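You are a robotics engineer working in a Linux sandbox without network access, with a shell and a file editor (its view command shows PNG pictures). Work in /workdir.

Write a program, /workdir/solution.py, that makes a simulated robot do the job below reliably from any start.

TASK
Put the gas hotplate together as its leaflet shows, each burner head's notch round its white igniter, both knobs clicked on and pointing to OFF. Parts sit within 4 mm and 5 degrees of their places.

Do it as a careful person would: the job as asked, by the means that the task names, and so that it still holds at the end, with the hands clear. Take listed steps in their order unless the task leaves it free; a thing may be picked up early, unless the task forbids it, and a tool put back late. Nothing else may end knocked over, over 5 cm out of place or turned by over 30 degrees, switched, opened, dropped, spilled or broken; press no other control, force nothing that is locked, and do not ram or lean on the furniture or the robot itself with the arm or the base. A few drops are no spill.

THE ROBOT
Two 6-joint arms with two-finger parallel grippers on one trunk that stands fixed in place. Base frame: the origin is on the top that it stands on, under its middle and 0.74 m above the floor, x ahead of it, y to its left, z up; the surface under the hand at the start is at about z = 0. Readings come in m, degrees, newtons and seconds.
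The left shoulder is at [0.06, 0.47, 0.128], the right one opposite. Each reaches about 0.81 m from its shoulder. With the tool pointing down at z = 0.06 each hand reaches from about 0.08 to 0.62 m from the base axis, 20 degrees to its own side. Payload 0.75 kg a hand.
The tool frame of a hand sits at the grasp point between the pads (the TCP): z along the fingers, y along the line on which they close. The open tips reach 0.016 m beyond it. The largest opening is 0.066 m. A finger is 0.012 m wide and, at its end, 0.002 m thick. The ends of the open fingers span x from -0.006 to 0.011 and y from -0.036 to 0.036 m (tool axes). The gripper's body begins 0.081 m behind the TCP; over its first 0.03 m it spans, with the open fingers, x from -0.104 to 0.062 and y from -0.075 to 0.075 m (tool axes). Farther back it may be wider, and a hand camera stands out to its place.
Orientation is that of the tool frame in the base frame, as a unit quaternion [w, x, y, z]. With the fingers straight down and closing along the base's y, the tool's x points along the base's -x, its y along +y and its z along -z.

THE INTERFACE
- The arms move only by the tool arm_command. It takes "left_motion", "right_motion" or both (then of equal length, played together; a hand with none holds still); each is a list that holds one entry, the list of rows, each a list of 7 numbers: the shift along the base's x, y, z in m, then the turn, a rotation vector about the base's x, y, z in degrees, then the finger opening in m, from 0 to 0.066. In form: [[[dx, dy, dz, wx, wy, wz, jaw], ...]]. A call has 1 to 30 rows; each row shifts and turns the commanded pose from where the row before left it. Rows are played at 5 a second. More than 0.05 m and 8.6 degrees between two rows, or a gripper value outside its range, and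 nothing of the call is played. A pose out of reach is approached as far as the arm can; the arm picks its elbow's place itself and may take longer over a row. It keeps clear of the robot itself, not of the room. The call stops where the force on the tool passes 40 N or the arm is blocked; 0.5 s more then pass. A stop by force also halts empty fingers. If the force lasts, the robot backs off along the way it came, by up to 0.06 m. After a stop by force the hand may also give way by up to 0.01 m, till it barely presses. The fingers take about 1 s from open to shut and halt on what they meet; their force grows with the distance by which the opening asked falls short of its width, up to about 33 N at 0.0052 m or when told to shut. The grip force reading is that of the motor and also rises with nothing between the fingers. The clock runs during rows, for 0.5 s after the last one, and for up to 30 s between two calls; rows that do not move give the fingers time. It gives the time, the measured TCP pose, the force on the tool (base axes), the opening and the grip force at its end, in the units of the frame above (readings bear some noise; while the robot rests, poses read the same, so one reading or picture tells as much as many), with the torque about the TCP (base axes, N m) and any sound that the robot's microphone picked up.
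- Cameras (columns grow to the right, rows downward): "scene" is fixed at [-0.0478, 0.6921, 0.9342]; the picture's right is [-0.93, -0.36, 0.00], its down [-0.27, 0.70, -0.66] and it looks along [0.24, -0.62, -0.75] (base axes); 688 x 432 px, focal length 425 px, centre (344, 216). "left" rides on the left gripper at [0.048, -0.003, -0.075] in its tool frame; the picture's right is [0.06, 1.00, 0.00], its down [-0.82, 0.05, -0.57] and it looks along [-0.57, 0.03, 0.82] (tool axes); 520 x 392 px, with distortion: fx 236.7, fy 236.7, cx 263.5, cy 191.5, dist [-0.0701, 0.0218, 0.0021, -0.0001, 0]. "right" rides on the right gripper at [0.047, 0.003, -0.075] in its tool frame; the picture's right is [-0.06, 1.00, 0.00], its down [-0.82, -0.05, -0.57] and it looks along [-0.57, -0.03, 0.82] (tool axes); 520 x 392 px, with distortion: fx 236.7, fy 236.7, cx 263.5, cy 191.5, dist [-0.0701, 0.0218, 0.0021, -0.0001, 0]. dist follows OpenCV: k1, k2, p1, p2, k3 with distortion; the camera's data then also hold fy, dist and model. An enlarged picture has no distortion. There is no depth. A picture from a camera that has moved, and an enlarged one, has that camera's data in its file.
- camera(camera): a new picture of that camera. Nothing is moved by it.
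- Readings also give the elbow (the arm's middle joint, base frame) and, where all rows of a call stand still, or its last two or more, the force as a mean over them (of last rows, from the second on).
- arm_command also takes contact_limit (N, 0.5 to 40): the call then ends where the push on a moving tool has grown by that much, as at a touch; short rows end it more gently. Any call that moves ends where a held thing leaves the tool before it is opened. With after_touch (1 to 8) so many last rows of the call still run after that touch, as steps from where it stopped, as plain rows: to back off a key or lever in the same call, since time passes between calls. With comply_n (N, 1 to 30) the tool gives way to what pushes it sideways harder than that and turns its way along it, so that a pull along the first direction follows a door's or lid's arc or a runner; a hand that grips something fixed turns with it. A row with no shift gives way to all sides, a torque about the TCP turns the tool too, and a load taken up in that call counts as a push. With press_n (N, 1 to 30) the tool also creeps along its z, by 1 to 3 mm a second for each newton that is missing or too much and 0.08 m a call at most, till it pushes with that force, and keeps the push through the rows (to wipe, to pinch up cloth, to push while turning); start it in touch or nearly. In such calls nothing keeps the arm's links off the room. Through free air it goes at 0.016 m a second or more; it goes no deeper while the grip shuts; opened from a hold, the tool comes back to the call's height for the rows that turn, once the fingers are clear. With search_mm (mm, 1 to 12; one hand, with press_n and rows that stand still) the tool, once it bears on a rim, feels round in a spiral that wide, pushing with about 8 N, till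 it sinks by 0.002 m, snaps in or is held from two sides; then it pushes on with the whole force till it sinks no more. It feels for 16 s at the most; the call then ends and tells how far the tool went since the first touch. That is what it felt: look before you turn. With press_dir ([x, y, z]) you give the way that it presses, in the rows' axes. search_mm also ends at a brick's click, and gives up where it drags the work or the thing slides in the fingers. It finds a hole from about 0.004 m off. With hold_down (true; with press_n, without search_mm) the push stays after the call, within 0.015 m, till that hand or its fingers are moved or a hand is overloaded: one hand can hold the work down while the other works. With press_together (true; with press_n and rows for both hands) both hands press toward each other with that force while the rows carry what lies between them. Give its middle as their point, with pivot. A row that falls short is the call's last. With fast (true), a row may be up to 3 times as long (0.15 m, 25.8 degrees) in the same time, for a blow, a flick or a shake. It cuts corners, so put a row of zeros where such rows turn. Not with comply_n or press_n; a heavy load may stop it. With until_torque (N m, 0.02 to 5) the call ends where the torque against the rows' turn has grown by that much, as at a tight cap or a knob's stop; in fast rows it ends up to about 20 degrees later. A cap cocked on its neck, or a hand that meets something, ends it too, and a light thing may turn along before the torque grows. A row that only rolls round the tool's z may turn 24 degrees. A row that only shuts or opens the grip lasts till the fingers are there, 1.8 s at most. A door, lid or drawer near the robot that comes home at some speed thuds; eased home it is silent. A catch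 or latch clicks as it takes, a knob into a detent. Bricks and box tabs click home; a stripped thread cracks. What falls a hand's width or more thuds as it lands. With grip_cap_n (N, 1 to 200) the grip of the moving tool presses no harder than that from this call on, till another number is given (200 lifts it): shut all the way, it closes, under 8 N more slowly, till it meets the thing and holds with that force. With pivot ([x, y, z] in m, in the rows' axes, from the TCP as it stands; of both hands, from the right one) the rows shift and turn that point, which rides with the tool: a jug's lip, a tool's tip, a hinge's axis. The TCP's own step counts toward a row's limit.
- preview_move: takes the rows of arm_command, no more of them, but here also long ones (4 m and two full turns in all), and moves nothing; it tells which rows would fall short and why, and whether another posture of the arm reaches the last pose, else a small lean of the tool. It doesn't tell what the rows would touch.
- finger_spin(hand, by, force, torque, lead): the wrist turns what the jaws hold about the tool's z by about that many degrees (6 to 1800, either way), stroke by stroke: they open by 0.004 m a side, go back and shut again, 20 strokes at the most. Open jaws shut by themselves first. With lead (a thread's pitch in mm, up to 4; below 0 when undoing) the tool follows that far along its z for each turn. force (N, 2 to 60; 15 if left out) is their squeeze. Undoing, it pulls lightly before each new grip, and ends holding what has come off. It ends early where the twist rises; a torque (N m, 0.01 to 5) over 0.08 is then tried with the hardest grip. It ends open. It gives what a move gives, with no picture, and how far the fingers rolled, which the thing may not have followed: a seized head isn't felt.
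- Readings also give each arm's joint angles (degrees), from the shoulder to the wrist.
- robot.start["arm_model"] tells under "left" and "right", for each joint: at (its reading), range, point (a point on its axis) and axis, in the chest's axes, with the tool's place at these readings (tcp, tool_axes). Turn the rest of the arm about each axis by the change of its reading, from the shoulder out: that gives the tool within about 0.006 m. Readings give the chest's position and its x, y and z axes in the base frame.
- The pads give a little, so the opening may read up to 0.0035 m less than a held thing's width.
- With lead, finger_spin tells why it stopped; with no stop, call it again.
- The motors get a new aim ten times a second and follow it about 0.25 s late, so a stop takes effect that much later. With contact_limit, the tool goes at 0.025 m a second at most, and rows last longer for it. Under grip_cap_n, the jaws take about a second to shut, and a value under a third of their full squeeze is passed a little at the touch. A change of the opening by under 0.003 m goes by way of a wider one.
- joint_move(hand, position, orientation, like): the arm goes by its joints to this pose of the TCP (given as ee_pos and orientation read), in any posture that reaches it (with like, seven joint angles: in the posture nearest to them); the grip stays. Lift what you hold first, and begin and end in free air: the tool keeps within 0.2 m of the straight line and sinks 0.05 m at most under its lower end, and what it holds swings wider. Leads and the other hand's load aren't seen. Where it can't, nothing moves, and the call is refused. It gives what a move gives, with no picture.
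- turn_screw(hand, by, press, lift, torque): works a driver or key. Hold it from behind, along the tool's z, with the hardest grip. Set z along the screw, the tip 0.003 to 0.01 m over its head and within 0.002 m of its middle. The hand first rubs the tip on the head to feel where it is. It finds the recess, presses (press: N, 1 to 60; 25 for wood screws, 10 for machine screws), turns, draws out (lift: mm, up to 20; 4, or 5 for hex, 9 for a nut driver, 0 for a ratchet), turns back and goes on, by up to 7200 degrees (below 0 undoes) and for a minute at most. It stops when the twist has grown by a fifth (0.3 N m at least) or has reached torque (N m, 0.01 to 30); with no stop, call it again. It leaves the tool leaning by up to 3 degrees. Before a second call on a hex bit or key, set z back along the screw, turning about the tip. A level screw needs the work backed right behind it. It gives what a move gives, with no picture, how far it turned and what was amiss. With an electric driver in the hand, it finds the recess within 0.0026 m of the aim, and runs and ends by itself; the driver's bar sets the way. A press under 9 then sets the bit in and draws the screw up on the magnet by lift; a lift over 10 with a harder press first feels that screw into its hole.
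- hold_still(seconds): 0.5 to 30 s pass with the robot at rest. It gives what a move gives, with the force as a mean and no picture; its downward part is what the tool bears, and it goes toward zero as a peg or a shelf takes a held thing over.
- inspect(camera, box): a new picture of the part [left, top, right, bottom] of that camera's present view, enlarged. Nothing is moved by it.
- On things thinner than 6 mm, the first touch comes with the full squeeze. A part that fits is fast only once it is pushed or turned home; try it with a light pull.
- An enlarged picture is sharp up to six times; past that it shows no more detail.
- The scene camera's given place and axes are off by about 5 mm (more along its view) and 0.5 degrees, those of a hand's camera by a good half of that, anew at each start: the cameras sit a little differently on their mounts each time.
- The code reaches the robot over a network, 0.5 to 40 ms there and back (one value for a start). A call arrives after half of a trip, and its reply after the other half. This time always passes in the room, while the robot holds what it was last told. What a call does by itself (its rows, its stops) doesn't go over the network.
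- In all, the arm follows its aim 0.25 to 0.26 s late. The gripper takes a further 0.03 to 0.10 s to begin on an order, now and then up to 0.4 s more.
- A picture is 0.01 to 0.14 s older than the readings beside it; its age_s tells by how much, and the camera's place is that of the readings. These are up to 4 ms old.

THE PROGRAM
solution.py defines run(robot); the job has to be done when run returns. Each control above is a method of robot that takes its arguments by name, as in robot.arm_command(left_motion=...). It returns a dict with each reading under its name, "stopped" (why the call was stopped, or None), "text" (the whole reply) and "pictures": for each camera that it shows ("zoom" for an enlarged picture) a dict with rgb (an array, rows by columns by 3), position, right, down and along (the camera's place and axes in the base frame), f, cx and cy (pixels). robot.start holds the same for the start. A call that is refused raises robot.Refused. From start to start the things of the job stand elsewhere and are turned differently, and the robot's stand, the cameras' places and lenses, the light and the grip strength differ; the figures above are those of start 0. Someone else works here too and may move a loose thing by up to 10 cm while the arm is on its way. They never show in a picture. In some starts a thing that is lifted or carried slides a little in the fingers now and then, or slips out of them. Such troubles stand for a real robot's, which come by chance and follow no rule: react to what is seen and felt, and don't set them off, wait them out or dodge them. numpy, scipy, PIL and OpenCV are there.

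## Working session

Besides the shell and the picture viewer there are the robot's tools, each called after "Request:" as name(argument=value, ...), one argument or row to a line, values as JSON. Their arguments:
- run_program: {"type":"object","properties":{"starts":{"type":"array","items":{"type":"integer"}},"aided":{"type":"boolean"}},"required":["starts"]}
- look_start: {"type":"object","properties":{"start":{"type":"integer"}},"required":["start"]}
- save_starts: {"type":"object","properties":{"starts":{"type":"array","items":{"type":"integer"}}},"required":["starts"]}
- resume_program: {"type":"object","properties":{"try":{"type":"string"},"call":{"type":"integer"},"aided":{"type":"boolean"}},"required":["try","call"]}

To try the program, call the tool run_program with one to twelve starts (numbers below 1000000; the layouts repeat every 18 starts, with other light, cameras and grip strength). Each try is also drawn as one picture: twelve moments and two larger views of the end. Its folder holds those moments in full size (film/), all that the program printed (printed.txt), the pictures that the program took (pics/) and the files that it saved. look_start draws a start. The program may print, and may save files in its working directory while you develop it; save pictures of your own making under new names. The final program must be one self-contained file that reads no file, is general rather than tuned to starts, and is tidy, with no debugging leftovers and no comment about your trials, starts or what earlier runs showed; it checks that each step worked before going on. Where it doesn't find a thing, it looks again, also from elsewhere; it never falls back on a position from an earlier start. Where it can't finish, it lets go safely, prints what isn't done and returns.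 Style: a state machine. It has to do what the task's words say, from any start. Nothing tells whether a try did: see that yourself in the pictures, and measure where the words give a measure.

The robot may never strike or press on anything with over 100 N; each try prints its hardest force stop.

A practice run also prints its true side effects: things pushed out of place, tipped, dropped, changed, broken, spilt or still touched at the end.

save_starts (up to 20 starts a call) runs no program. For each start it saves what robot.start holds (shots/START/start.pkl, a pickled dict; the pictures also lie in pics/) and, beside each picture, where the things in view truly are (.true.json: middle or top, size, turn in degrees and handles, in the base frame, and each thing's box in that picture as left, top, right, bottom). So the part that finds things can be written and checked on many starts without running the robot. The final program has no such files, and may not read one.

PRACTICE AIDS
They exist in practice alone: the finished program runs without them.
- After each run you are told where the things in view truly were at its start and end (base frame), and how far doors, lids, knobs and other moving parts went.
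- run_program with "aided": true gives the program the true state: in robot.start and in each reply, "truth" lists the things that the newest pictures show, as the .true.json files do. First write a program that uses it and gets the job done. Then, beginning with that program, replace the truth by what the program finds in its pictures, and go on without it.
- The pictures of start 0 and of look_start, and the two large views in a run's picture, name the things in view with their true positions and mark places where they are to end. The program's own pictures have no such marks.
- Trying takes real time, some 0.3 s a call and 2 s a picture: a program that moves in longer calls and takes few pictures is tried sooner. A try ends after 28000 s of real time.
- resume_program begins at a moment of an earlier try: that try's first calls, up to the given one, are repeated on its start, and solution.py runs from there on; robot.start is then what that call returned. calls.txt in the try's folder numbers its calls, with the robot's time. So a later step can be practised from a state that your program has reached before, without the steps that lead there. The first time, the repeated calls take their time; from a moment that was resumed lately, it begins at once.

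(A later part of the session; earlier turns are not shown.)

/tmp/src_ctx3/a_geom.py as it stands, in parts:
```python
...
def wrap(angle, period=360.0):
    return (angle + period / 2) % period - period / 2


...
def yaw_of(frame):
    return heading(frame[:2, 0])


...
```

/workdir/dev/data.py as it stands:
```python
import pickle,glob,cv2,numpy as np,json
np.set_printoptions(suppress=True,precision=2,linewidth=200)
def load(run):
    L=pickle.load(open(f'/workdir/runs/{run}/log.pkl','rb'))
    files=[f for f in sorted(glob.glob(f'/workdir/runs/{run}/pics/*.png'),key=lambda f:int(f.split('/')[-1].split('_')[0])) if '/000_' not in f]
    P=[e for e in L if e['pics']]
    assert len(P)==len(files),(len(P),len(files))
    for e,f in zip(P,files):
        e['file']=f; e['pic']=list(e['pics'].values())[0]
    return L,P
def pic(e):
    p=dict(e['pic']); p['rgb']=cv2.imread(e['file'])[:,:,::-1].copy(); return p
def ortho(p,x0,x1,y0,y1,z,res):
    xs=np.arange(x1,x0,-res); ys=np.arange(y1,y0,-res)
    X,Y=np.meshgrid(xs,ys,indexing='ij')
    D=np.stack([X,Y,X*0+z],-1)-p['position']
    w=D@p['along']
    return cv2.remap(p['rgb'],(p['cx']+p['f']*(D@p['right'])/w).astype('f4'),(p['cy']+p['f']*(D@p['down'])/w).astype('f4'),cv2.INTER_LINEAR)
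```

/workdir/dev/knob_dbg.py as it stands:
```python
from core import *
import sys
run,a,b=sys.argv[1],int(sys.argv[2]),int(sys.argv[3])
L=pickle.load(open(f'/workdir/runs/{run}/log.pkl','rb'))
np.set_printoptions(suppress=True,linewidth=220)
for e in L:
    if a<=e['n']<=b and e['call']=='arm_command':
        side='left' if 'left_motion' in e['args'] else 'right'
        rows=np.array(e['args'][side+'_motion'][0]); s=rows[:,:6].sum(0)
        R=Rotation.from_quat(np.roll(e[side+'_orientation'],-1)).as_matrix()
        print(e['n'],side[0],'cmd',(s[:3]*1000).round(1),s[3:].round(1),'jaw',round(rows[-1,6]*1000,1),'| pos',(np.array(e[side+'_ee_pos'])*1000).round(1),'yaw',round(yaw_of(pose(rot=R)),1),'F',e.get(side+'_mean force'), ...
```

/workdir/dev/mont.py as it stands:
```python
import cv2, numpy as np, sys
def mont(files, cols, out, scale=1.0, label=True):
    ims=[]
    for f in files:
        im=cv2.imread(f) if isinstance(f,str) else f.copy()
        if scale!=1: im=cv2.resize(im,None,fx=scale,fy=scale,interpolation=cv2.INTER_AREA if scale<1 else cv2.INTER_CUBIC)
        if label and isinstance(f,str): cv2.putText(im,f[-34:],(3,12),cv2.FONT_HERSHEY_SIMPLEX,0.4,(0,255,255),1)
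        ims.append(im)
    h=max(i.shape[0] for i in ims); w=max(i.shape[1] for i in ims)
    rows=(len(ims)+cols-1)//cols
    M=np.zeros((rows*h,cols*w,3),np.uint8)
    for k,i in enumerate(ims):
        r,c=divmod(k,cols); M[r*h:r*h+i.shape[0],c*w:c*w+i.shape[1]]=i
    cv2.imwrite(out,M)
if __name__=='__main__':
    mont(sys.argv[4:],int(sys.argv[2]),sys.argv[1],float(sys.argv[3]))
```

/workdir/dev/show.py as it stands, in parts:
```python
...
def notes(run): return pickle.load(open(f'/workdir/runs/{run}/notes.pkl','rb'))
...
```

```bash
cd /workdir && cat src/i_plan.py && cat src/c_things.py
```

```text
# --------------------------------------------------------------------------
# Choosing who takes which part where, and by which hold
# --------------------------------------------------------------------------

CRAMPED = 100    # cost of a hold at which a finger may brush something


@dataclass(eq=False)
class Errand:
    part: Part
    arm: Arm
    hold: Hold
    tool: np.ndarray      # the tool's pose in the part's frame
    target: np.ndarray    # the part's pose at the end
    burner: int           # 0 if the part is only put down for the next hand
    cost: float
    misses: int = 0       # times that the part has not gone in
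    setbacks: int = 0
    fast: bool = False    # whether a knob has withstood a pull

    def gap_fits(self):
        """Whether the shut fingers are as far apart as the part is wide."""
        return max(self.hold.width - 6, 0.6) < self.arm.gap < self.hold.width + 5

    def clicked(self):
        heard = any(sound in self.arm.sounds for sound in ("snap", "click"))
        return self.part.kind is KNOB and bool(self.burner) and (heard or self.fast)

    def askew(self):
        """Degrees by which the part has tipped in the fingers."""
        return tilt_of(self.tool @ self.arm.grip)

    def goal(self):
        """The tool's pose at the end; a part that has tipped far is left to right itself."""
        return self.target @ (inv(self.arm.grip) if self.askew() < 15 else self.tool)

    def has_worsened(self, bench):
        """Whether the hold is much harder to take, as the part now lies, than was reckoned."""
        tool = self.part.frame @ self.tool
        now = awkwardness(bench, self.arm, self.part, tool, self.hold.opening)
        return now > self.cost + CRAMPED / 2 and not self.clicked()


def awkwardness(bench, arm, part, tool, gap):
    """How cramped the arm and the hand are at a pose; infinite if it is impossible."""
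    if norm(tool[:2, 3] - arm.shoulder[:2]) > 760:
        return np.inf
    room = arm.room(tool)
    if room < 5 or arm.room(raised(tool, 70)) < 2.5:
        return np.inf
    points = apply(tool, hand_points(gap))
    clear = bench.clearance(points, part)
    if foot_clearance(tool, gap) < 40:
        clear = min(clear, foot_clearance(arm.chain.forward(arm.posture(tool))[0], gap))
    if clear < -3 or points[:, 2].min() < min(part.frame[2, 3], 0) + 1:
        return np.inf
    slope = np.degrees(np.arcsin(tool[2, 1]))
    mishaps = sum(norm(between(tool, mishap)) < 12 for mishap in bench.mishaps)
    return (10 / min(room, 25) + (10 / (min(clear, 25) + 2) if clear > 1 else CRAMPED + 1 - clear)
            + abs(arm.posture(tool)[5]) / 600 + (slope / 15) ** 2
            + 1.5 * mishaps + CRAMPED * (mishaps // 2))


def plan_errand(bench, arm, part, target, burner, leans):
    """The easiest way for an arm to take a part to a pose, or None."""
    kind, errands = part.kind, []
    period = kind.period if burner or kind is GRATE else 0
    for lean in leans:
        for hold in kind.holds:
            angles = np.arange(0, 360, hold.step)
            taking, leaving = (
                np.array([awkwardness(bench, arm, part, frame @ hold.tool(angle, lean), gap)
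                          for angle in angles])
                for frame, gap in ((part.frame, hold.opening),
                                   (target, hold.width if burner else hold.opening)))
            if kind is HEAD and burner:    # the camera has to see the notch
                leaving += np.where(np.abs(wrap(angles)) > 50, np.inf, np.abs(wrap(angles)) / 200)
            costs = taking[:, None] + leaving + abs(lean) / 20 + hold.cost
            if period:
                costs[(angles[:, None] - angles) % period > 0] = np.inf
            first, last = np.unravel_index(costs.argmin(), costs.shape)
            errands.append(Errand(part, arm, hold, hold.tool(angles[first], lean),
                                  target @ pose(rot=turn(z=angles[last] - angles[first])),
                                  burner, costs.min()))
    return easiest(errands)


def easiest(errands):
    return min((errand for errand in errands if errand and np.isfinite(errand.cost)),
               key=lambda errand: errand.cost, default=None)


def plan_seating(bench, part, burners):
    return easiest(plan_errand(bench, arm, part, bench.seat(part.kind, burner), burner, (0,))
                   for burner in burners for arm in bench.arms)


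def first_roomy(errands):
    """The first errand that leaves the fingers room, or else the easiest of them all."""
    best = None
    for errand in errands:
        best = easiest([best, errand])
        if best and best.cost < CRAMPED:
            break
    return best


def free_spots(bench, part, arms):
    """The four roomiest places on the worktop that these arms all reach."""
    outline = np.vstack([part.kind.shape.edges[::3, :3], [(0, 0, 5)]])
    outline = np.vstack([outline * (scale, scale, 0.5) for scale in (1.05, 0.6)])
    grain = 1 if len(arms) > 1 else 3
    rated = []
    for at in block(range(84, 480, 6 * grain), range(-480, 481, 10 * grain), (0,)):
        spot = pose(at, bench.plate[:3, :3])
        stretch = max(norm(at[:2] - arm.shoulder[:2]) for arm in arms)
        stretch -= norm(part.kind.holds[0].at[:2])
        away = norm(at - part.frame[:3, 3])
        if 230 < stretch < 560 and away > 30:
            clear = bench.clearance(apply(spot, outline), part)
            if clear > 8:
                rated.append((min(clear, 45) - max(stretch - 490, 0) / 6 - away / 500, spot))
    chosen = []
    for _, spot in sorted(rated, key=lambda entry: -entry[0]):
        if len(chosen) < 4 and all(norm(spot[:2, 3] - other[:2, 3]) > 22 for other in chosen):
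            chosen.append(spot)
    return chosen


def plan_moving(bench, part, burners=()):
    """An errand that puts a part on the worktop, from where it can be taken to these burners."""
    arms, lying = bench.nearest_arms(part.frame[:3, 3]), part.frame
    spots = free_spots(bench, part, arms if burners else arms[:1])

    def by_way_of(spot, arm, leans):
        errand = plan_errand(bench, arm, part, spot, 0, leans)
        if errand and burners:
            part.frame = errand.target
            onward = plan_seating(bench, part, burners)
            part.frame = lying
            errand.cost += onward.cost if onward else np.inf
        return errand

    return first_roomy(easiest(by_way_of(spot, arm, leans) for spot in spots)
                       for arm in arms for leans in ((0,), (10, -10, 20, -20), (30, -30, 40, -40)))


def neighbours(bench, frame, radius):
    """The parts within a radius of a pose, the uppermost first."""
    near = [part for part in bench.parts
            if norm(part.frame[:2, 3] - frame[:2, 3]) < radius + 0.7 * part.kind.radius]
    return sorted(near, key=lambda part: -part.frame[2, 3] - part.kind.height)


def options(bench, kind, burners):
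    """Errands that help to get parts of a kind onto these burners, the most direct first."""
    later = LEAFLET_ORDER[LEAFLET_ORDER.index(kind) + 1:]
    for burner in burners:
        for part in neighbours(bench, bench.seat(kind, burner), 0.8 * kind.radius):
            if part.kind in later and part.frame[2, 3] > PLATE_HEIGHT / 2:
                yield plan_moving(bench, part)
                return
    loose = [part for part in bench.parts if part.kind is kind and not part.burner]
    loose = [part for part in loose if not part.lies_flat] or loose
    direct = easiest(plan_seating(bench, part, burners) for part in loose)
    if direct and not direct.hold.cost:
        yield direct
    yield easiest([direct] + [plan_moving(bench, part, burners) for part in loose])
    for part in loose:
        if not part.lies_flat:
            yield plan_moving(bench, part)
        for place in (part.frame, bench.plate @ pose((-200, 0, 0))):
            for other in neighbours(bench, place, kind.radius + 60):
                if other is not part and not other.burner:
                    yield plan_moving(bench, other)


# --------------------------------------------------------------------------
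# The things. A part's frame is in the middle of its underside, with x toward
# its notch or pointer. The hotplate's is on its top between the burners, with
# x toward the igniters and OFF.
# --------------------------------------------------------------------------

PLATE_HEIGHT = 64.0
BURNER_Y = 88.0
STEM_X = -108.0
IGNITER_X = 25.0
FOOT_SPAN = 63.0
FINGERTIP = np.array([3.3, 0.0, 16.0])
TOOL_DOWN = np.diag([-1.0, 1.0, -1.0])


def plate_shape():
    def solid(x, y, z):
        y = np.abs(y)
        well, stem = np.hypot(x, y - BURNER_Y), np.hypot(x - STEM_X, y - BURNER_Y)
        body = slab((x, -141, 81), (y, -181, 181), (z, -PLATE_HEIGHT, 0))
        return np.minimum.reduce([
            np.maximum(body, -slab((well, -50, 46.2), (z, -13.2, 50))),
            slab((well, -14, 14), (z, -30, -2.3)),
            slab((well, -9, 8.6), (z, -30, 11), fillet=2),
            slab((np.hypot(x - IGNITER_X, y - BURNER_Y), -2, 2), (z, -30, 14)),
            slab((stem, -9, 8.7), (z, -9, 2.1)),
            slab((stem, -3, 2.8), (z, -9, 13), fillet=1)])

    lettering = np.vstack([
        rectangle(-4.6, 5.0, 24.8, 26.6, 0, 2), rectangle(-4.6, 5.0, 28.6, 30.4, 0, 2),
        rectangle(-4.6, 5.0, 35.0, 36.8, 0, 2), rectangle(-3.7, 4.1, -25.9, -24.5, 0, 2),
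        rectangle(-3.7, -2.4, -30.0, -24.5, 0, 2), circle(4.0, 0, 12, (0.15, -35.05)),
        circle(2.7, 0, 8, (0.15, -35.05)), circle(3.65, 0, 12, (25.7, 6.4)),
        circle(2.5, 0, 8, (25.7, 6.4)), rectangle(22.1, 29.4, 0.3, 1.6, 0, 2),
        rectangle(22.1, 29.4, -6.1, -4.8, 0, 2), rectangle(28.2, 29.4, -3.6, 1.6, 0, 2),
        rectangle(28.2, 29.4, -10.0, -4.8, 0, 2)])
    edges = [rectangle(-141.2, 81.1, -181.2, 181.2, 0, 5)]
    for y in (BURNER_Y, -BURNER_Y):
        well, stem, igniter = (0, y), (STEM_X, y), (IGNITER_X, y)
        edges += [circle(4.15, 0, 16, (a, y + b))
                  for a in (FOOT_SPAN, -FOOT_SPAN) for b in (FOOT_SPAN, -FOOT_SPAN)]
        edges += [circle(46.2, 0, 40, well), circle(14.05, -2.3, 28, well),
                  column(14.05, -13, -2.3, 4, well), column(8.65, -2.3, 9, 4, well),
                  circle(6.65, 8.8, 20, well, fillet=2), circle(5.75, 11.3, 14, well),
                  column(2.2, -13, 13, 10, igniter), circle(8.7, 2.1, 28, stem),
                  column(2.8, 2.1, 12, 6, stem), circle(1.8, 12, 12, stem, fillet=1),
                  lettering + [*stem, 0, 0, 0, 0, 0]]
    return Shape(edges, solid, [block((-141, 81), (-181, 181), (-PLATE_HEIGHT, 0))])


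def leaflet_shape():
    """The leaning board; its frame is on the table in the middle of its front edge."""
    depth, half, height = 149.5, 210.0, 265.0
    slope = np.hypot(depth, height)

    def solid(x, y, z):
        return np.maximum(slab((x, 0, 193), (y, -half, half), (z, -height, height)),
                          (z * depth - x * height) / slope)

    corners = np.array([(0, -half, 3), (0, half, 3), (depth, half, height), (depth, -half, height)])
    edges = [line(a, b, 40) for a, b in zip(corners, np.roll(corners, -1, axis=0))]
    return Shape(edges, solid, [np.vstack([corners, block((193,), (-half, half), (0,))])])


def pan_shape():
    def solid(x, y, z):
        r = np.hypot(x, y)
        return np.minimum.reduce([
            slab((r, 55.4, 58), (z, 11, 20)), slab((r, 43.4, 58), (z, 11, 13)),
            slab((r - 0.4 * z, 38.2, 40.6), (z, 0, 13)), slab((r, 31.9, 40.6), (z, 0, 2))])

    edges = [circle(58, 20, 90), circle(55.4, 20, 90), circle(58, 11, 60), circle(43.4, 13, 60),
             circle(39, 2, 40), circle(31.9, 2, 60)]
    return Shape(edges, solid, ring([(32, 0), (32, 2), (41, 0), (58, 11), (58, 20), (55, 20)]))


def notch_edges(z):
    cos, sin = np.cos(np.radians(9.3)), np.sin(np.radians(9.3))
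    return np.vstack([line((20 * cos, 20 * s, z), (30 * cos, 30 * s, z), 14) for s in (sin, -sin)])


def head_shape():
    def solid(x, y, z):
        r = np.hypot(x, y)
        notch = np.minimum(x * np.tan(np.radians(9.3)) - np.abs(y), r - 19.6)
        return np.minimum.reduce([
            np.maximum(slab((r, 9.55, 30), (z, 0, 8.8)), notch),
            slab((r, 15.5, 19.6), (z, 0, 20)), slab((r, 9.55, 19.6), (z, 0, 13))])

    edges = [circle(30, 8.8, 80, gap=10), circle(30, 0, 30, gap=10), circle(19.6, 20, 60),
             circle(15.5, 20, 60), circle(9.55, 13, 40), circle(9.55, 1, 40),
             notch_edges(8.8), notch_edges(0)]
    return Shape(edges, solid, [drum(30, 0, 9), drum(20, 9, 20)])


def cap_shape():
    def solid(x, y, z):
        r = np.hypot(x, y)
        return np.minimum.reduce([
            slab((r, -22, 22), (z, 5, 13.5), fillet=1.2), slab((r, -22, 22), (z, 5, 10)),
            slab((r, -14, 14), (z, 0, 15))])

    edges = [circle(20.8, 12.3, 110, fillet=1.2), circle(22, 5, 90), column(22, 5, 12, 3)]
    return Shape(edges, solid, [drum(22, 5, 14), drum(14, 0, 15)])


def grate_shape():
    def solid(x, y, z):
        out, aside = np.maximum(np.abs(x), np.abs(y)), np.minimum(np.abs(x), np.abs(y))
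        foot = np.hypot(out - FOOT_SPAN, aside - FOOT_SPAN)
        prong = np.maximum(slab((out, 27, 65), (aside, -3, 2.9), (z, 0, 42)), 42.7 - 0.21 * out - z)
        return np.minimum.reduce([
            slab((out, 59.8, 66.3), (z, 20, 30)), prong,
            slab((foot, -7, 6.5), (z, 8, 22)), slab((foot, -3, 3), (z, 0, 20))])

    foot = (FOOT_SPAN, FOOT_SPAN)
    side = [line((x, -55, z), (x, 55, z), 22) for x in (59.8, 66.3) for z in (20, 30)]
    side += [line((27, y, 42), (58, y, 42), 10) for y in (2.9, -2.9)]
    side += [line((27, y, 37), (58, y, 30.5), 8) for y in (2.9, -2.9)]
    side += [line((27, -2.5, z), (27, 2.5, z), 3) for z in (37, 42)]
    side += [column(6.5, 8, 20, 4, foot), circle(6.5, 8, 16, foot), column(3, 0, 8, 3, foot)]
    hulls = [block((59, 67), (-67, 67), (20, 30)), block((27, 66), (-3, 3), (30, 42)),
             drum(6.5, 0, 24, foot)]
    return Shape([fourfold(np.vstack(side))], solid,
                 [hull @ turn(z=90 * k) for hull in hulls for k in range(4)])


def pointer_edges():
    return polygon([(16.3, 0), (0.9, 3.55), (0.9, -3.55)], 27.6, 1.0)


def knob_shape():
    def solid(x, y, z):
        return np.minimum(slab((np.hypot(x, y), -19, 19), (z, 0, 12.7)),
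                          slab((x, -17.9, 17.9), (y, -5.33, 5.33), (z, 5, 26.7), fillet=2))

    edges = [circle(19, 0, 80), circle(19, 12.7, 80), column(19, 0, 12.7, 6),
             rectangle(-15.9, 15.9, -3.33, 3.33, 24.7, 1.7, fillet=2), pointer_edges()]
    edges += [column(2, 13.5, 24.5, 5, (x, y)) for x in (15.9, -15.9) for y in (3.33, -3.33)]
    return Shape(edges, solid, [drum(19, 0, 12.7), block((-18, 18), (-5.3, 5.3), (12, 27))])


def finger_shape(gap):
    """The fingers as their own camera sees them, in the tool's frame."""
    edges, hulls = [], []
    for side in (1, -1):
        def place(points):
            return (np.array(points, float) + (0, gap / 2, 0)) * (1, side, 1)

        outline = place([(-12.4, 2.8, -14), (-1.6, -0.25, 15.75), (8.2, -0.15, 16),
                         (8.2, 1.5, 16), (13.9, 15.5, -14)])
        edges += [line(a, b, n) for a, b, n in zip(outline, outline[1:], (24, 12, 2, 24))]
        hulls += [np.vstack([outline, place([(-28, 6, -55), (-28, 34, -55), (21.7, 34.6, -55),
                                             (21.7, 6, -55)])]),
                  place(block((0, 21), (8, 35), (-33, -75)))]
    return Shape(edges, lambda x, y, z: np.ones_like(x), hulls)


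def hand_points(gap):
    """Points on the outside of the fingers, the gripper's body and the camera."""
    sections = np.array([(-55, -28, 22, 6, 40), (-32, -20, 22, 5, 38), (-14, -13, 14, 3, 16),
                         (1, -7, 11, 1, 9), (16, -2, 8, 0, 2)])
    points = [GRIPPER_BODY]
    for z in (16, 11, 6, 0, -7, -14, -23, -32, -43, -55):
        x0, x1, y0, y1 = (np.interp(z, sections[:, 0], values) for values in sections.T[1:])
        across = gap / 2 + np.array([y0, (y0 + y1) / 2, y1])
        points.append(block((x0, (x0 + x1) / 2, x1), np.r_[across, -across], (z,)))
    return np.vstack(points)


def round_foot(points, radius, height):
    """How far points stay outside a cylinder round the upright axis of either arm."""
    x, y, z = points.T
    return np.maximum(np.hypot(x - 60, np.abs(y) - 470) - radius, z - height).min()


def stand_clearance(points):
    """How far points stay from the robot's own mast and the feet of its arms."""
    x, y, z = points.T
    mast = np.minimum.reduce([slab((np.hypot(x, y), -49, 49), (z, -50, 48), fillet=1),
                              slab((np.hypot(x, y), -37, 37), (z, 0, 115), fillet=5),
                              np.hypot(x + 0.35 * np.maximum(z - 100, 0), y) - 22])
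    return min(mast.min(), round_foot(points, 100, 22), round_foot(points, 68, 170))


def foot_clearance(tool, gap):
    """How far a hand is from where the robot holds it off its arms' feet, fingers as boxes."""
    across = gap / 2 + np.array([0, 20, 40])
    fingers = apply(tool, block((-28, 22), np.r_[across, -across], (16, -20, -55)))
    return min(round_foot(fingers, 99, 24), round_foot(fingers, 88, 100),
               round_foot(apply(tool, GRIPPER_BODY), 72, 170))


def shoulder_clearance(points):
    """How far points stay outside the room that the arms' shoulders overhang."""
    return round_foot(points, 112, 170)


def joined(shape, others, their_edges=True):
    """One shape made of a shape and others, these given as (shape, pose in its frame)."""
    def solid(x, y, z):
        distance = shape.solid(x, y, z)
        for other, frame in others:
            rows = inv(frame)[:3].astype(np.float32)
            distance = np.minimum(distance, other.solid(*[a * x + b * y + c * z + d
                                                          for a, b, c, d in rows]))
        return distance

    edges = [shape.edges] + [
        np.c_[apply(frame, other.edges[:, :3]), other.edges[:, 3:6] @ frame[:3, :3].T,
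              other.edges[:, 6]] for other, frame in others if their_edges]
    return Shape([e[e[:, 6] >= 0] for e in edges], solid, shape.hulls)


@dataclass(eq=False)
class Hold:
    """A way to hold a part: the fingertips' place on it and the hand's heading."""
    at: tuple
    yaw: float
    width: float
    opening: float
    step: int            # it repeats at every so many degrees round the part
    cant: float = 0.0    # by which the inner fingertip is raised
    cost: float = 0.0    # over 0 for a makeshift

    def tool(self, angle, lean):
        """The tool in the part's frame, taken round the part and leant about its closing line."""
        rot = turn(x=-self.cant) @ turn(z=self.yaw) @ turn(y=lean) @ TOOL_DOWN
        at = np.array(self.at) + (0, 0, 4 * abs(np.sin(np.radians(lean))))
        return pose(rot=turn(z=angle)) @ pose(at - rot @ FINGERTIP, rot)


@dataclass(eq=False)
class Kind:
    name: str
    shape: Shape
    plan: list             # level edges that stand out from afar
    radius: float
    height: float
    period: float          # turn after which it looks the same; 0 if it is round
    seat: tuple            # x and z of its place on the hotplate
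    entry: float           # z at which it first meets what it goes on
    guided: float          # z from which that guides it
    play: float            # how far off it may be on going in
    holds: list
    marks: object = None   # edges that tell which way it points


GRIPPER_BODY = np.vstack([block(np.linspace(-104, 62, 6), np.linspace(-75, 75, 6), (-81, -120)),
                          block((40, 70), (-25, 0, 25), (-62,))])
PLATE = plate_shape()
PLATE_PLAN = [rectangle(-141, 81, -181, 181, 0, 6), circle(46, 0, 70, (0, BURNER_Y)),
              circle(46, 0, 70, (0, -BURNER_Y))]
LEAFLET = leaflet_shape()
PAN = Kind("drip pan", pan_shape(), [circle(58, 19, 90), circle(43.4, 12, 50), circle(32, 2, 50)],
           radius=58, height=20, period=0, seat=(0, -11), entry=15, guided=-7, play=1.2,
           holds=[Hold((0, 56.7, 14.3), yaw, 2.5, 16, step=15) for yaw in (0, 180)])
HEAD = Kind("burner head", head_shape(),
            [circle(30, 8, 80), circle(19.5, 19, 30), circle(15.5, 19, 30), circle(9.5, 12, 24)],
            radius=30, height=20, period=360, seat=(0, -2.3), entry=15, guided=7.5, play=0.6,
            holds=[Hold((0, 0, 10.8), 180, 39, 54, step=15)], marks=notch_edges(8.8))
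CAP = Kind("burner cap", cap_shape(), [circle(22.2, 11, 80)],
           radius=22, height=15, period=0, seat=(0, 12.8), entry=18, guided=16.5, play=0.6,
           holds=[Hold((0, 0, 4), 0, 44, 60, step=15)])
GRATE = Kind("grate", grate_shape(),
             [fourfold(line((x, -56, 26), (x, 56, 26), 30)) for x in (59, 67)]
             + [fourfold(line((28, y, 39), (56, y, 39), 10)) for y in (3, -3)],
             radius=96, height=42, period=90, seat=(0, -7.5), entry=0, guided=-1.5, play=0.6,
             holds=[Hold((0, 46.7, 28.3), yaw, 39, 52, step=90, cant=5) for yaw in (0, 180)]
             + [Hold((60.5, 60.5, 15), yaw, 18.5, 32, step=90, cost=8) for yaw in (-45, 135)])
KNOB = Kind("knob", knob_shape(), [circle(19.3, 8, 60)],
            radius=19, height=27, period=360, seat=(STEM_X, 1.5), entry=13, guided=11, play=0.5,
            holds=[Hold((0, 0, 14.2), 0, 10.5, 26, step=180),
                   Hold((0, 0, 3.5), 0, 38, 50, step=15, cost=3)], marks=pointer_edges())
LEAFLET_ORDER = (PAN, HEAD, CAP, GRATE, KNOB)
```

```bash
cd /workdir/dev && python3 knob_dbg.py 037_start369 1107 1125; cat > skirts.py <<'E'
from core import *
import glob,sys
name=sys.argv[1]
np.set_printoptions(suppress=True,linewidth=220)
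rows=[]
for d in sorted(glob.glob('/workdir/runs/0[123]*_start*')):
    try: L=pickle.load(open(d+'/log.pkl','rb')); N=pickle.load(open(d+'/notes.pkl','rb'))
    except Exception: continue
    S=[m for m in N if m['what']=='state']
    for i,s in enumerate(S):
        if s['name']=='insert' and s['kind'] and name in s['kind']:
            M=[m for m in N if m['what']=='measure' and m['n']<=s['n'] and m['kind']==s['kind']][-1]
            e=L[M['view']-1]
            if 'tool' not in e: continue
            rel=wrap(yaw_of(e['tool'])-yaw_of(M['out']))
            end=S[i+1]['n']; e2=L[end-1]
            V=[m for m in N if m['what']=='measure' and m['n']>s['n'] and m['kind']==s['kind']]
            rows.append((round(e['gap'],1),round(rel,1),round(rel%45,1),round(e2[e['side']+'_finger_gap']*1000,1),round(yaw_of(M['out']),1),round(yaw_of(V[0]['out']),1) if V else None,S[i+1]['name'],d[-14:]))
print(len(rows))
lo=float(sys.argv[2]) if len(sys.argv)>2 else 0
for r in sorted([r for r in rows if r[0]>lo],key=lambda r:r[2]): print(*r)
o=np.array([r[5]-r[4] for r in rows if r[0]<=lo and r[5] is not None]); 
if len(o): print('others',len(o),o.min(),o.max(),o.std())
E
python3 skirts.py knob 20
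```

```text
1108 r cmd [0.2 0.4 0. ] [ 0.1  0.  -0.1] jaw 0.0 | pos [257.4  20.8  97.6] yaw -32.1 F [-0.41, -1.81, -0.11] T [0.05, -0.04, -0.01] gap 35.6 32.6 
1109 r cmd [0.5 0.2 0. ] [ 0.1  0.  -0.1] jaw 0.0 | pos [257.6  21.3  98.6] yaw -32.1 F [-3.42, -7.34, -1.66] T [0.09, -0.1, -0.01] gap 35.6 32.5 
1110 r cmd [ 0.2 -0.2  0. ] [-0.  0. -0.] jaw 0.0 | pos [257.6  21.5  98.7] yaw -32.1 F [-2.15, -5.38, -0.87] T [0.07, -0.06, 0.04] gap 35.6 33.1 
1111 r cmd [-0.  -0.7  0. ] [-0.2  0.1 -0. ] jaw 0.0 | pos [257.6  21.6  98.7] yaw -32.4 F [-1.25, -2.45, -0.14] T [-0.04, -0.03, 0.02] gap 35.6 33.0 
1112 r cmd [ 0.1 -0.6  0.1] [-0.1  0.   0.2] jaw 0.0 | pos [256.4  20.3  98.6] yaw -32.4 F [-2.95, -7.01, -1.69] T [0.11, -0.09, -0.06] gap 35.6 32.7 
1113 r cmd [1.2 0.8 0. ] [ 0.3 -0.3  0.2] jaw 0.0 | pos [256.5  20.5  98.7] yaw -32.0 F [-1.67, -3.08, -0.25] T [-0.15, 0.08, 0.0] gap 35.6 32.9 
1114 r cmd [1.1 0.5 0. ] [ 0.2 -0.2 -0.3] jaw 0.0 | pos [257.6  20.9  98.7] yaw -32.1 F [-1.09, -1.64, 0.02] T [-0.13, 0.07, 0.01] gap 35.6 32.8 
1115 r cmd [0.1 0.3 0. ] [ 0.1 -0.1 -0.1] jaw 0.0 | pos [257.8  21.2  98.7] yaw -32.1 F [-2.09, -5.01, -1.05] T [-0.09, 0.01, 0.03] gap 35.6 32.5 
1116 r cmd [-0.1  0.  -2.7] [-0.1 -0.  -0. ] jaw 0.0 | pos [258.5  22.6  98.5] yaw -32.2 F [0.91, 2.47, 1.65] T [-0.11, 0.08, -0.01] gap 35.6 32.3 
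1117 r cmd [ 0. -0. -2.] [-0.  0. -0.] jaw 0.0 | pos [258.6  22.3  95.7] yaw -32.2 F [1.17, 3.45, 1.84] T [-0.11, 0.05, -0.01] gap 35.6 32.9 
1118 r cmd [-0.9 -0.8 -2.2] [-0.3  0.   0.1] jaw 0.0 | pos [258.7  21.7  94. ] yaw -32.2 F [1.4, 2.7, 3.2] T [-0.14, 0.11, -0.01] gap 35.6 32.5 
1119 r cmd [ 0.6  1.3 -1.8] [ 0.4 -0.2 -0. ] jaw 0.0 | pos [258.6  21.7  93.8] yaw -32.2 F [-0.18, -2.3, 4.18] T [-0.12, 0.08, -0.01] gap 35.6 32.9 
1120 r cmd [ 0.  -0.  -1.9] [-0.  0. -0.] jaw 0.0 | pos [258.5  21.8  93.6] yaw -32.2 F [-2.12, -3.81, 4.59] T [-0.18, 0.09, 0.0] gap 35.6 32.8 
1121 r cmd [ 0.  -0.  -1.8] [-0. -0. -0.] jaw 0.0 | pos [258.3  21.7  92.8] yaw -32.2 F [-1.15, -3.23, 3.94] T [-0.25, 0.11, -0.01] gap 35.6 32.6 
1122 r cmd [ 0.  -0.  -1.8] [-0. -0. -0.] jaw 0.0 | pos [257.9  22.2  91.4] yaw -32.2 F [-1.39, -3.06, 4.3] T [-0.23, 0.09, 0.01] gap 34.4 29.2 
1123 r cmd [ 0. -0. -2.] [-0.  0. -0.] jaw 0.0 | pos [257.8  22.   89.4] yaw -32.2 F [-1.61, -2.36, 4.06] T [-0.2, 0.06, -0.03] gap 34.2 29.5 
1124 r cmd [ 0.  -0.  -1.8] [-0. -0. -0.] jaw 0.0 | pos [257.5  22.2  87.9] yaw -32.2 F [-1.89, -2.28, 3.86] T [-0.24, 0.11, 0.0] gap 34.2 29.4 
1125 r cmd [ 0.  -0.  -1.8] [-0. -0. -0.] jaw 0.0 | pos [257.8  22.3  86.4] yaw -32.2 F [-1.53, -2.46, 3.66] T [-0.23, 0.12, -0.02] gap 34.2 29.1 
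189
35.4 -29.6 15.4 34.9 0.7 0.6 click uns/015_start9
35.7 -29.4 15.6 35.3 0.9 0.4 click s/037_start225
35.6 -29.4 15.6 34.3 0.7 -8.9 click s/037_start369
34.9 -26.6 18.4 34.5 0.4 0.1 click s/037_start351
33.9 -21.6 23.4 33.9 -7.3 0.4 click ns/018_start45
others 184 -1.3 2.8 0.36973621363731496
```

```bash
cd /workdir && cat > solution.py <<'E'
def run(robot):
    for i in range(40):
        r = robot.arm_command(right_motion=[[[0,0,0.002,0,0,0,0],[0,0,0,0,0,0,0],[0,0,0,0,0,0,0]]])
        print(i, r['right_ee_pos'], r.get('right_mean force'), r['right_finger_gap'], r.get('heard'), r['stopped'])
        if r['stopped'] or r['right_ee_pos'][2] > 0.11 or r['right_force'][2] < -30: break
    robot.camera(camera='right')
E
```

```text
(no output)
```

Request:
resume_program(
  try="037_start369",
  call=1188,
  aided=true,
)

```text
start 369: the program ran to its end; ended at 1535 s after 19 calls; force stops 0; side effects: porch knob1 is still touched; picture: runs/038_start369/film.png
truly, at the start (base frame, m): drip pan middle [0.434, 0.264, 0.01], turned -105.0 degrees; burner head middle [0.409, 0.437, 0.01], turned 40.0 degrees; burner cap middle [0.117, 0.092, 0.008], turned -153.0 degrees; small grate middle [0.546, -0.394, 0.021], turned -44.0 degrees; drip pan middle [0.263, 0.233, 0.01], turned 111.0 degrees; burner head middle [0.239, 0.438, 0.01], turned -54.0 degrees; burner cap middle [0.339, -0.503, 0.008], turned -125.0 degrees; small grate middle [0.328, -0.351, 0.021], turned -97.0 degrees; red knob middle [0.269, -0.606, 0.014], turned 21.0 degrees; red knob middle [0.189, -0.402, 0.014], turned 149.0 degrees; gas hotplate middle [0.349, -0.065, 0.039], turned -90.0 degrees; hotplate leaflet middle [0.629, -0.027, 0.133], turned -87.0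 degrees
truly, at the end (base frame, m): drip pan middle [0.369, -0.152, 0.063], turned -60.0 degrees; burner head middle [0.37, 0.023, 0.072], turned -90.0 degrees; burner cap middle [0.371, 0.024, 0.084], turned 177.0 degrees; small grate middle [0.369, -0.152, 0.078], turned -90.0 degrees; drip pan middle [0.371, 0.022, 0.063], turned 49.0 degrees; burner head middle [0.37, -0.153, 0.072], turned -90.0 degrees; burner cap middle [0.37, -0.154, 0.084], turned -20.0 degrees; small grate middle [0.369, 0.022, 0.078], turned -90.0 degrees; red knob middle [0.261, 0.023, 0.108], turned -109.0 degrees; gas hotplate middle [0.349, -0.065, 0.039], turned -90.0 degrees; linen tray middle [0.375, 0.82, 0.023], turned 0.0 degrees; hotplate leaflet middle [0.629, -0.027, 0.133], turned -87.0 degrees
0 [0.2589, 0.0213, 0.0822] [-0.96, -3.24, -5.48] 0.0355 None None
1 [0.2589, 0.0213, 0.0822] [-0.53, -3.67, -7.65] 0.0355 None None
2 [0.2585, 0.0209, 0.0838] [-1.28, -3.72, -2.8] 0.0355 pop None
3 [0.2585, 0.0209, 0.0865] [-1.49, -5.06, -3.11] 0.0355 None None
4 [0.2584, 0.0208, 0.0873] [-1.4, -4.25, -3.1] 0.0355 None None
5 [0.2584, 0.0209, 0.0887] [-1.34, -4.2, -3.31] 0.0355 None None
6 [0.2589, 0.0202, 0.0893] [-0.75, -3.6, -3.08] 0.0342 None None
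7 [0.2589, 0.0202, 0.0896] [0.81, 0.08, -3.04] 0.0342 None None
8 [0.2593, 0.0201, 0.0905] [0.77, 0.18, -4.45] 0.0342 None None
9 [0.2585, 0.0187, 0.0925] [-1.14, -2.63, -2.17] 0.0342 None None
10 [0.2583, 0.0185, 0.0941] [-1.98, -4.18, -2.84] 0.0342 None None
11 [0.2585, 0.0185, 0.0961] [-1.72, -4.02, -2.97] 0.0342 None None
12 [0.2588, 0.0199, 0.1008] [-2.03, -4.85, -2.84] 0.0342 None None
13 [0.2587, 0.0198, 0.1012] [-1.81, -4.19, -2.65] 0.0342 None None
14 [0.2585, 0.0196, 0.1041] [-2.05, -4.99, -2.87] 0.0342 None None
15 [0.2589, 0.0201, 0.1064] [-2.04, -5.14, -2.89] 0.0342 None None
16 [0.2587, 0.0208, 0.1092] [-2.53, -5.25, -2.25] 0.0342 None None
17 [0.2588, 0.0204, 0.1104] [-1.68, -4.31, -2.44] 0.0342 None None
```

```bash
cd /workdir && cp dev/final_029.py solution.py && cd dev && cat > snaps.py <<'E'
from core import *
import glob,collections
c=collections.Counter(); sounds=collections.Counter()
for d in sorted(glob.glob('/workdir/runs/0[123]*_start*')):
    try: L=pickle.load(open(d+'/log.pkl','rb')); N=pickle.load(open(d+'/notes.pkl','rb'))
    except Exception: continue
    S=[m for m in N if m['what']=='state']
    for e in L:
        if e.get('heard'):
            s=[m for m in S if m['n']<e['n']]
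            if s: sounds[(e['heard'],s[-1]['name'],s[-1]['kind'])]+=1
    for i,s in enumerate(S[:-1]):
        if s['name']=='click' and S[i-1]['name']=='insert':
            h=[e['n']>s['n'] for e in L[S[i-1]['n']:S[i+1]['n']] if 'snap' in str(e.get('heard'))]
            c[(tuple(h),S[i+1]['name'])]+=1
print(c); 
for k,v in sorted(sounds.items(),key=str): print(k,v)
E
python3 snaps.py; python3 skirts.py grate 0 | awk '$1<30'; grep -h "does not sit right\." ../runs/*/printed.txt | sort | uniq -c; grep -l "does not sit right\." ../runs/*/printed.txt
```

```text
Counter({((False,), 'release'): 184, ((True,), 'release'): 4})
('snap', 'click', 'knob') 4
('snap', 'insert', 'knob') 184
('thud', 'carry', 'burner cap') 5
('thud', 'carry', 'burner head') 7
('thud', 'carry', 'drip pan') 1
('thud', 'carry', 'grate') 7
('thud', 'carry', 'knob') 5
6.4 -179.9 0.1 6.4 -0.7 -0.5 release uns/011_start3
6.7 -179.9 0.1 6.7 89.5 89.5 release uns/015_start0
6.6 -179.9 0.1 6.7 0.1 0.7 release uns/015_start5
6.6 -179.9 0.1 6.7 90.0 90.5 release uns/015_start8
6.7 90.1 0.1 6.7 90.8 90.6 release uns/015_start9
6.5 0.2 0.2 6.7 0.5 0.9 release uns/011_start4
7.3 -179.8 0.2 7.3 90.0 89.8 release uns/011_start7
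17.9 -134.8 0.2 18.1 90.2 89.0 withdraw ns/017_start24
6.5 -179.7 0.3 6.5 89.7 89.0 align uns/011_start0
6.6 -89.7 0.3 6.7 -89.8 -89.2 release ns/015_start11
18.6 -134.6 0.4 17.6 89.9 89.8 release ns/017_start24
17.7 45.4 0.4 17.2 89.2 90.2 release ns/017_start33
6.5 -179.4 0.6 6.5 89.7 89.8 align uns/011_start0
6.5 -179.4 0.6 6.6 88.8 89.5 release uns/011_start0
6.4 -179.1 0.9 6.4 90.0 91.1 release uns/011_start4
17.9 136.0 1.0 17.7 0.2 -0.6 release ns/017_start28
17.6 137.0 2.0 17.3 0.3 0.6 release ns/017_start34
6.6 98.1 8.1 6.6 -98.1 -89.4 release uns/015_start5
7.4 148.3 13.3 7.3 120.7 89.7 release uns/015_start7
7.6 105.7 15.7 7.6 -14.1 0.6 release ns/015_start11
6.7 165.7 30.7 6.7 14.1 -0.6 release uns/015_start3
6.6 178.7 43.7 6.6 2.2 0.4 release ns/015_start12
17.4 43.9 43.9 17.4 89.5 89.5 release ns/017_start33
6.6 179.4 44.4 6.7 -179.3 -179.5 release uns/015_start9
6.7 179.6 44.6 6.7 -90.5 -90.6 release uns/011_start0
18.1 -135.3 44.7 17.9 89.0 90.7 withdraw ns/017_start24
6.8 89.8 44.8 6.9 -90.3 -90.2 release uns/015_start0
6.9 179.8 44.8 6.9 0.6 0.9 release ns/015_start12
7.1 -90.2 44.8 7.1 89.4 89.6 release uns/015_start3
6.7 89.8 44.8 6.7 89.7 90.4 release uns/015_start8
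7.2 89.9 44.9 7.0 90.0 89.8 release uns/011_start7
6.6 -0.0 45.0 6.5 0.3 -0.4 align uns/011_start4
      3 The left burner head does not sit right.
      1 The left drip pan does not sit right.
      1 The left knob does not sit right.
      2 The right burner head does not sit right.
      2 The right drip pan does not sit right.
../runs/018_start36/printed.txt
../runs/018_start37/printed.txt
../runs/018_start38/printed.txt
../runs/018_start39/printed.txt
../runs/018_start41/printed.txt
../runs/018_start45/printed.txt
../runs/018_start48/printed.txt
../runs/018_start49/printed.txt
../runs/037_start369/printed.txt
```

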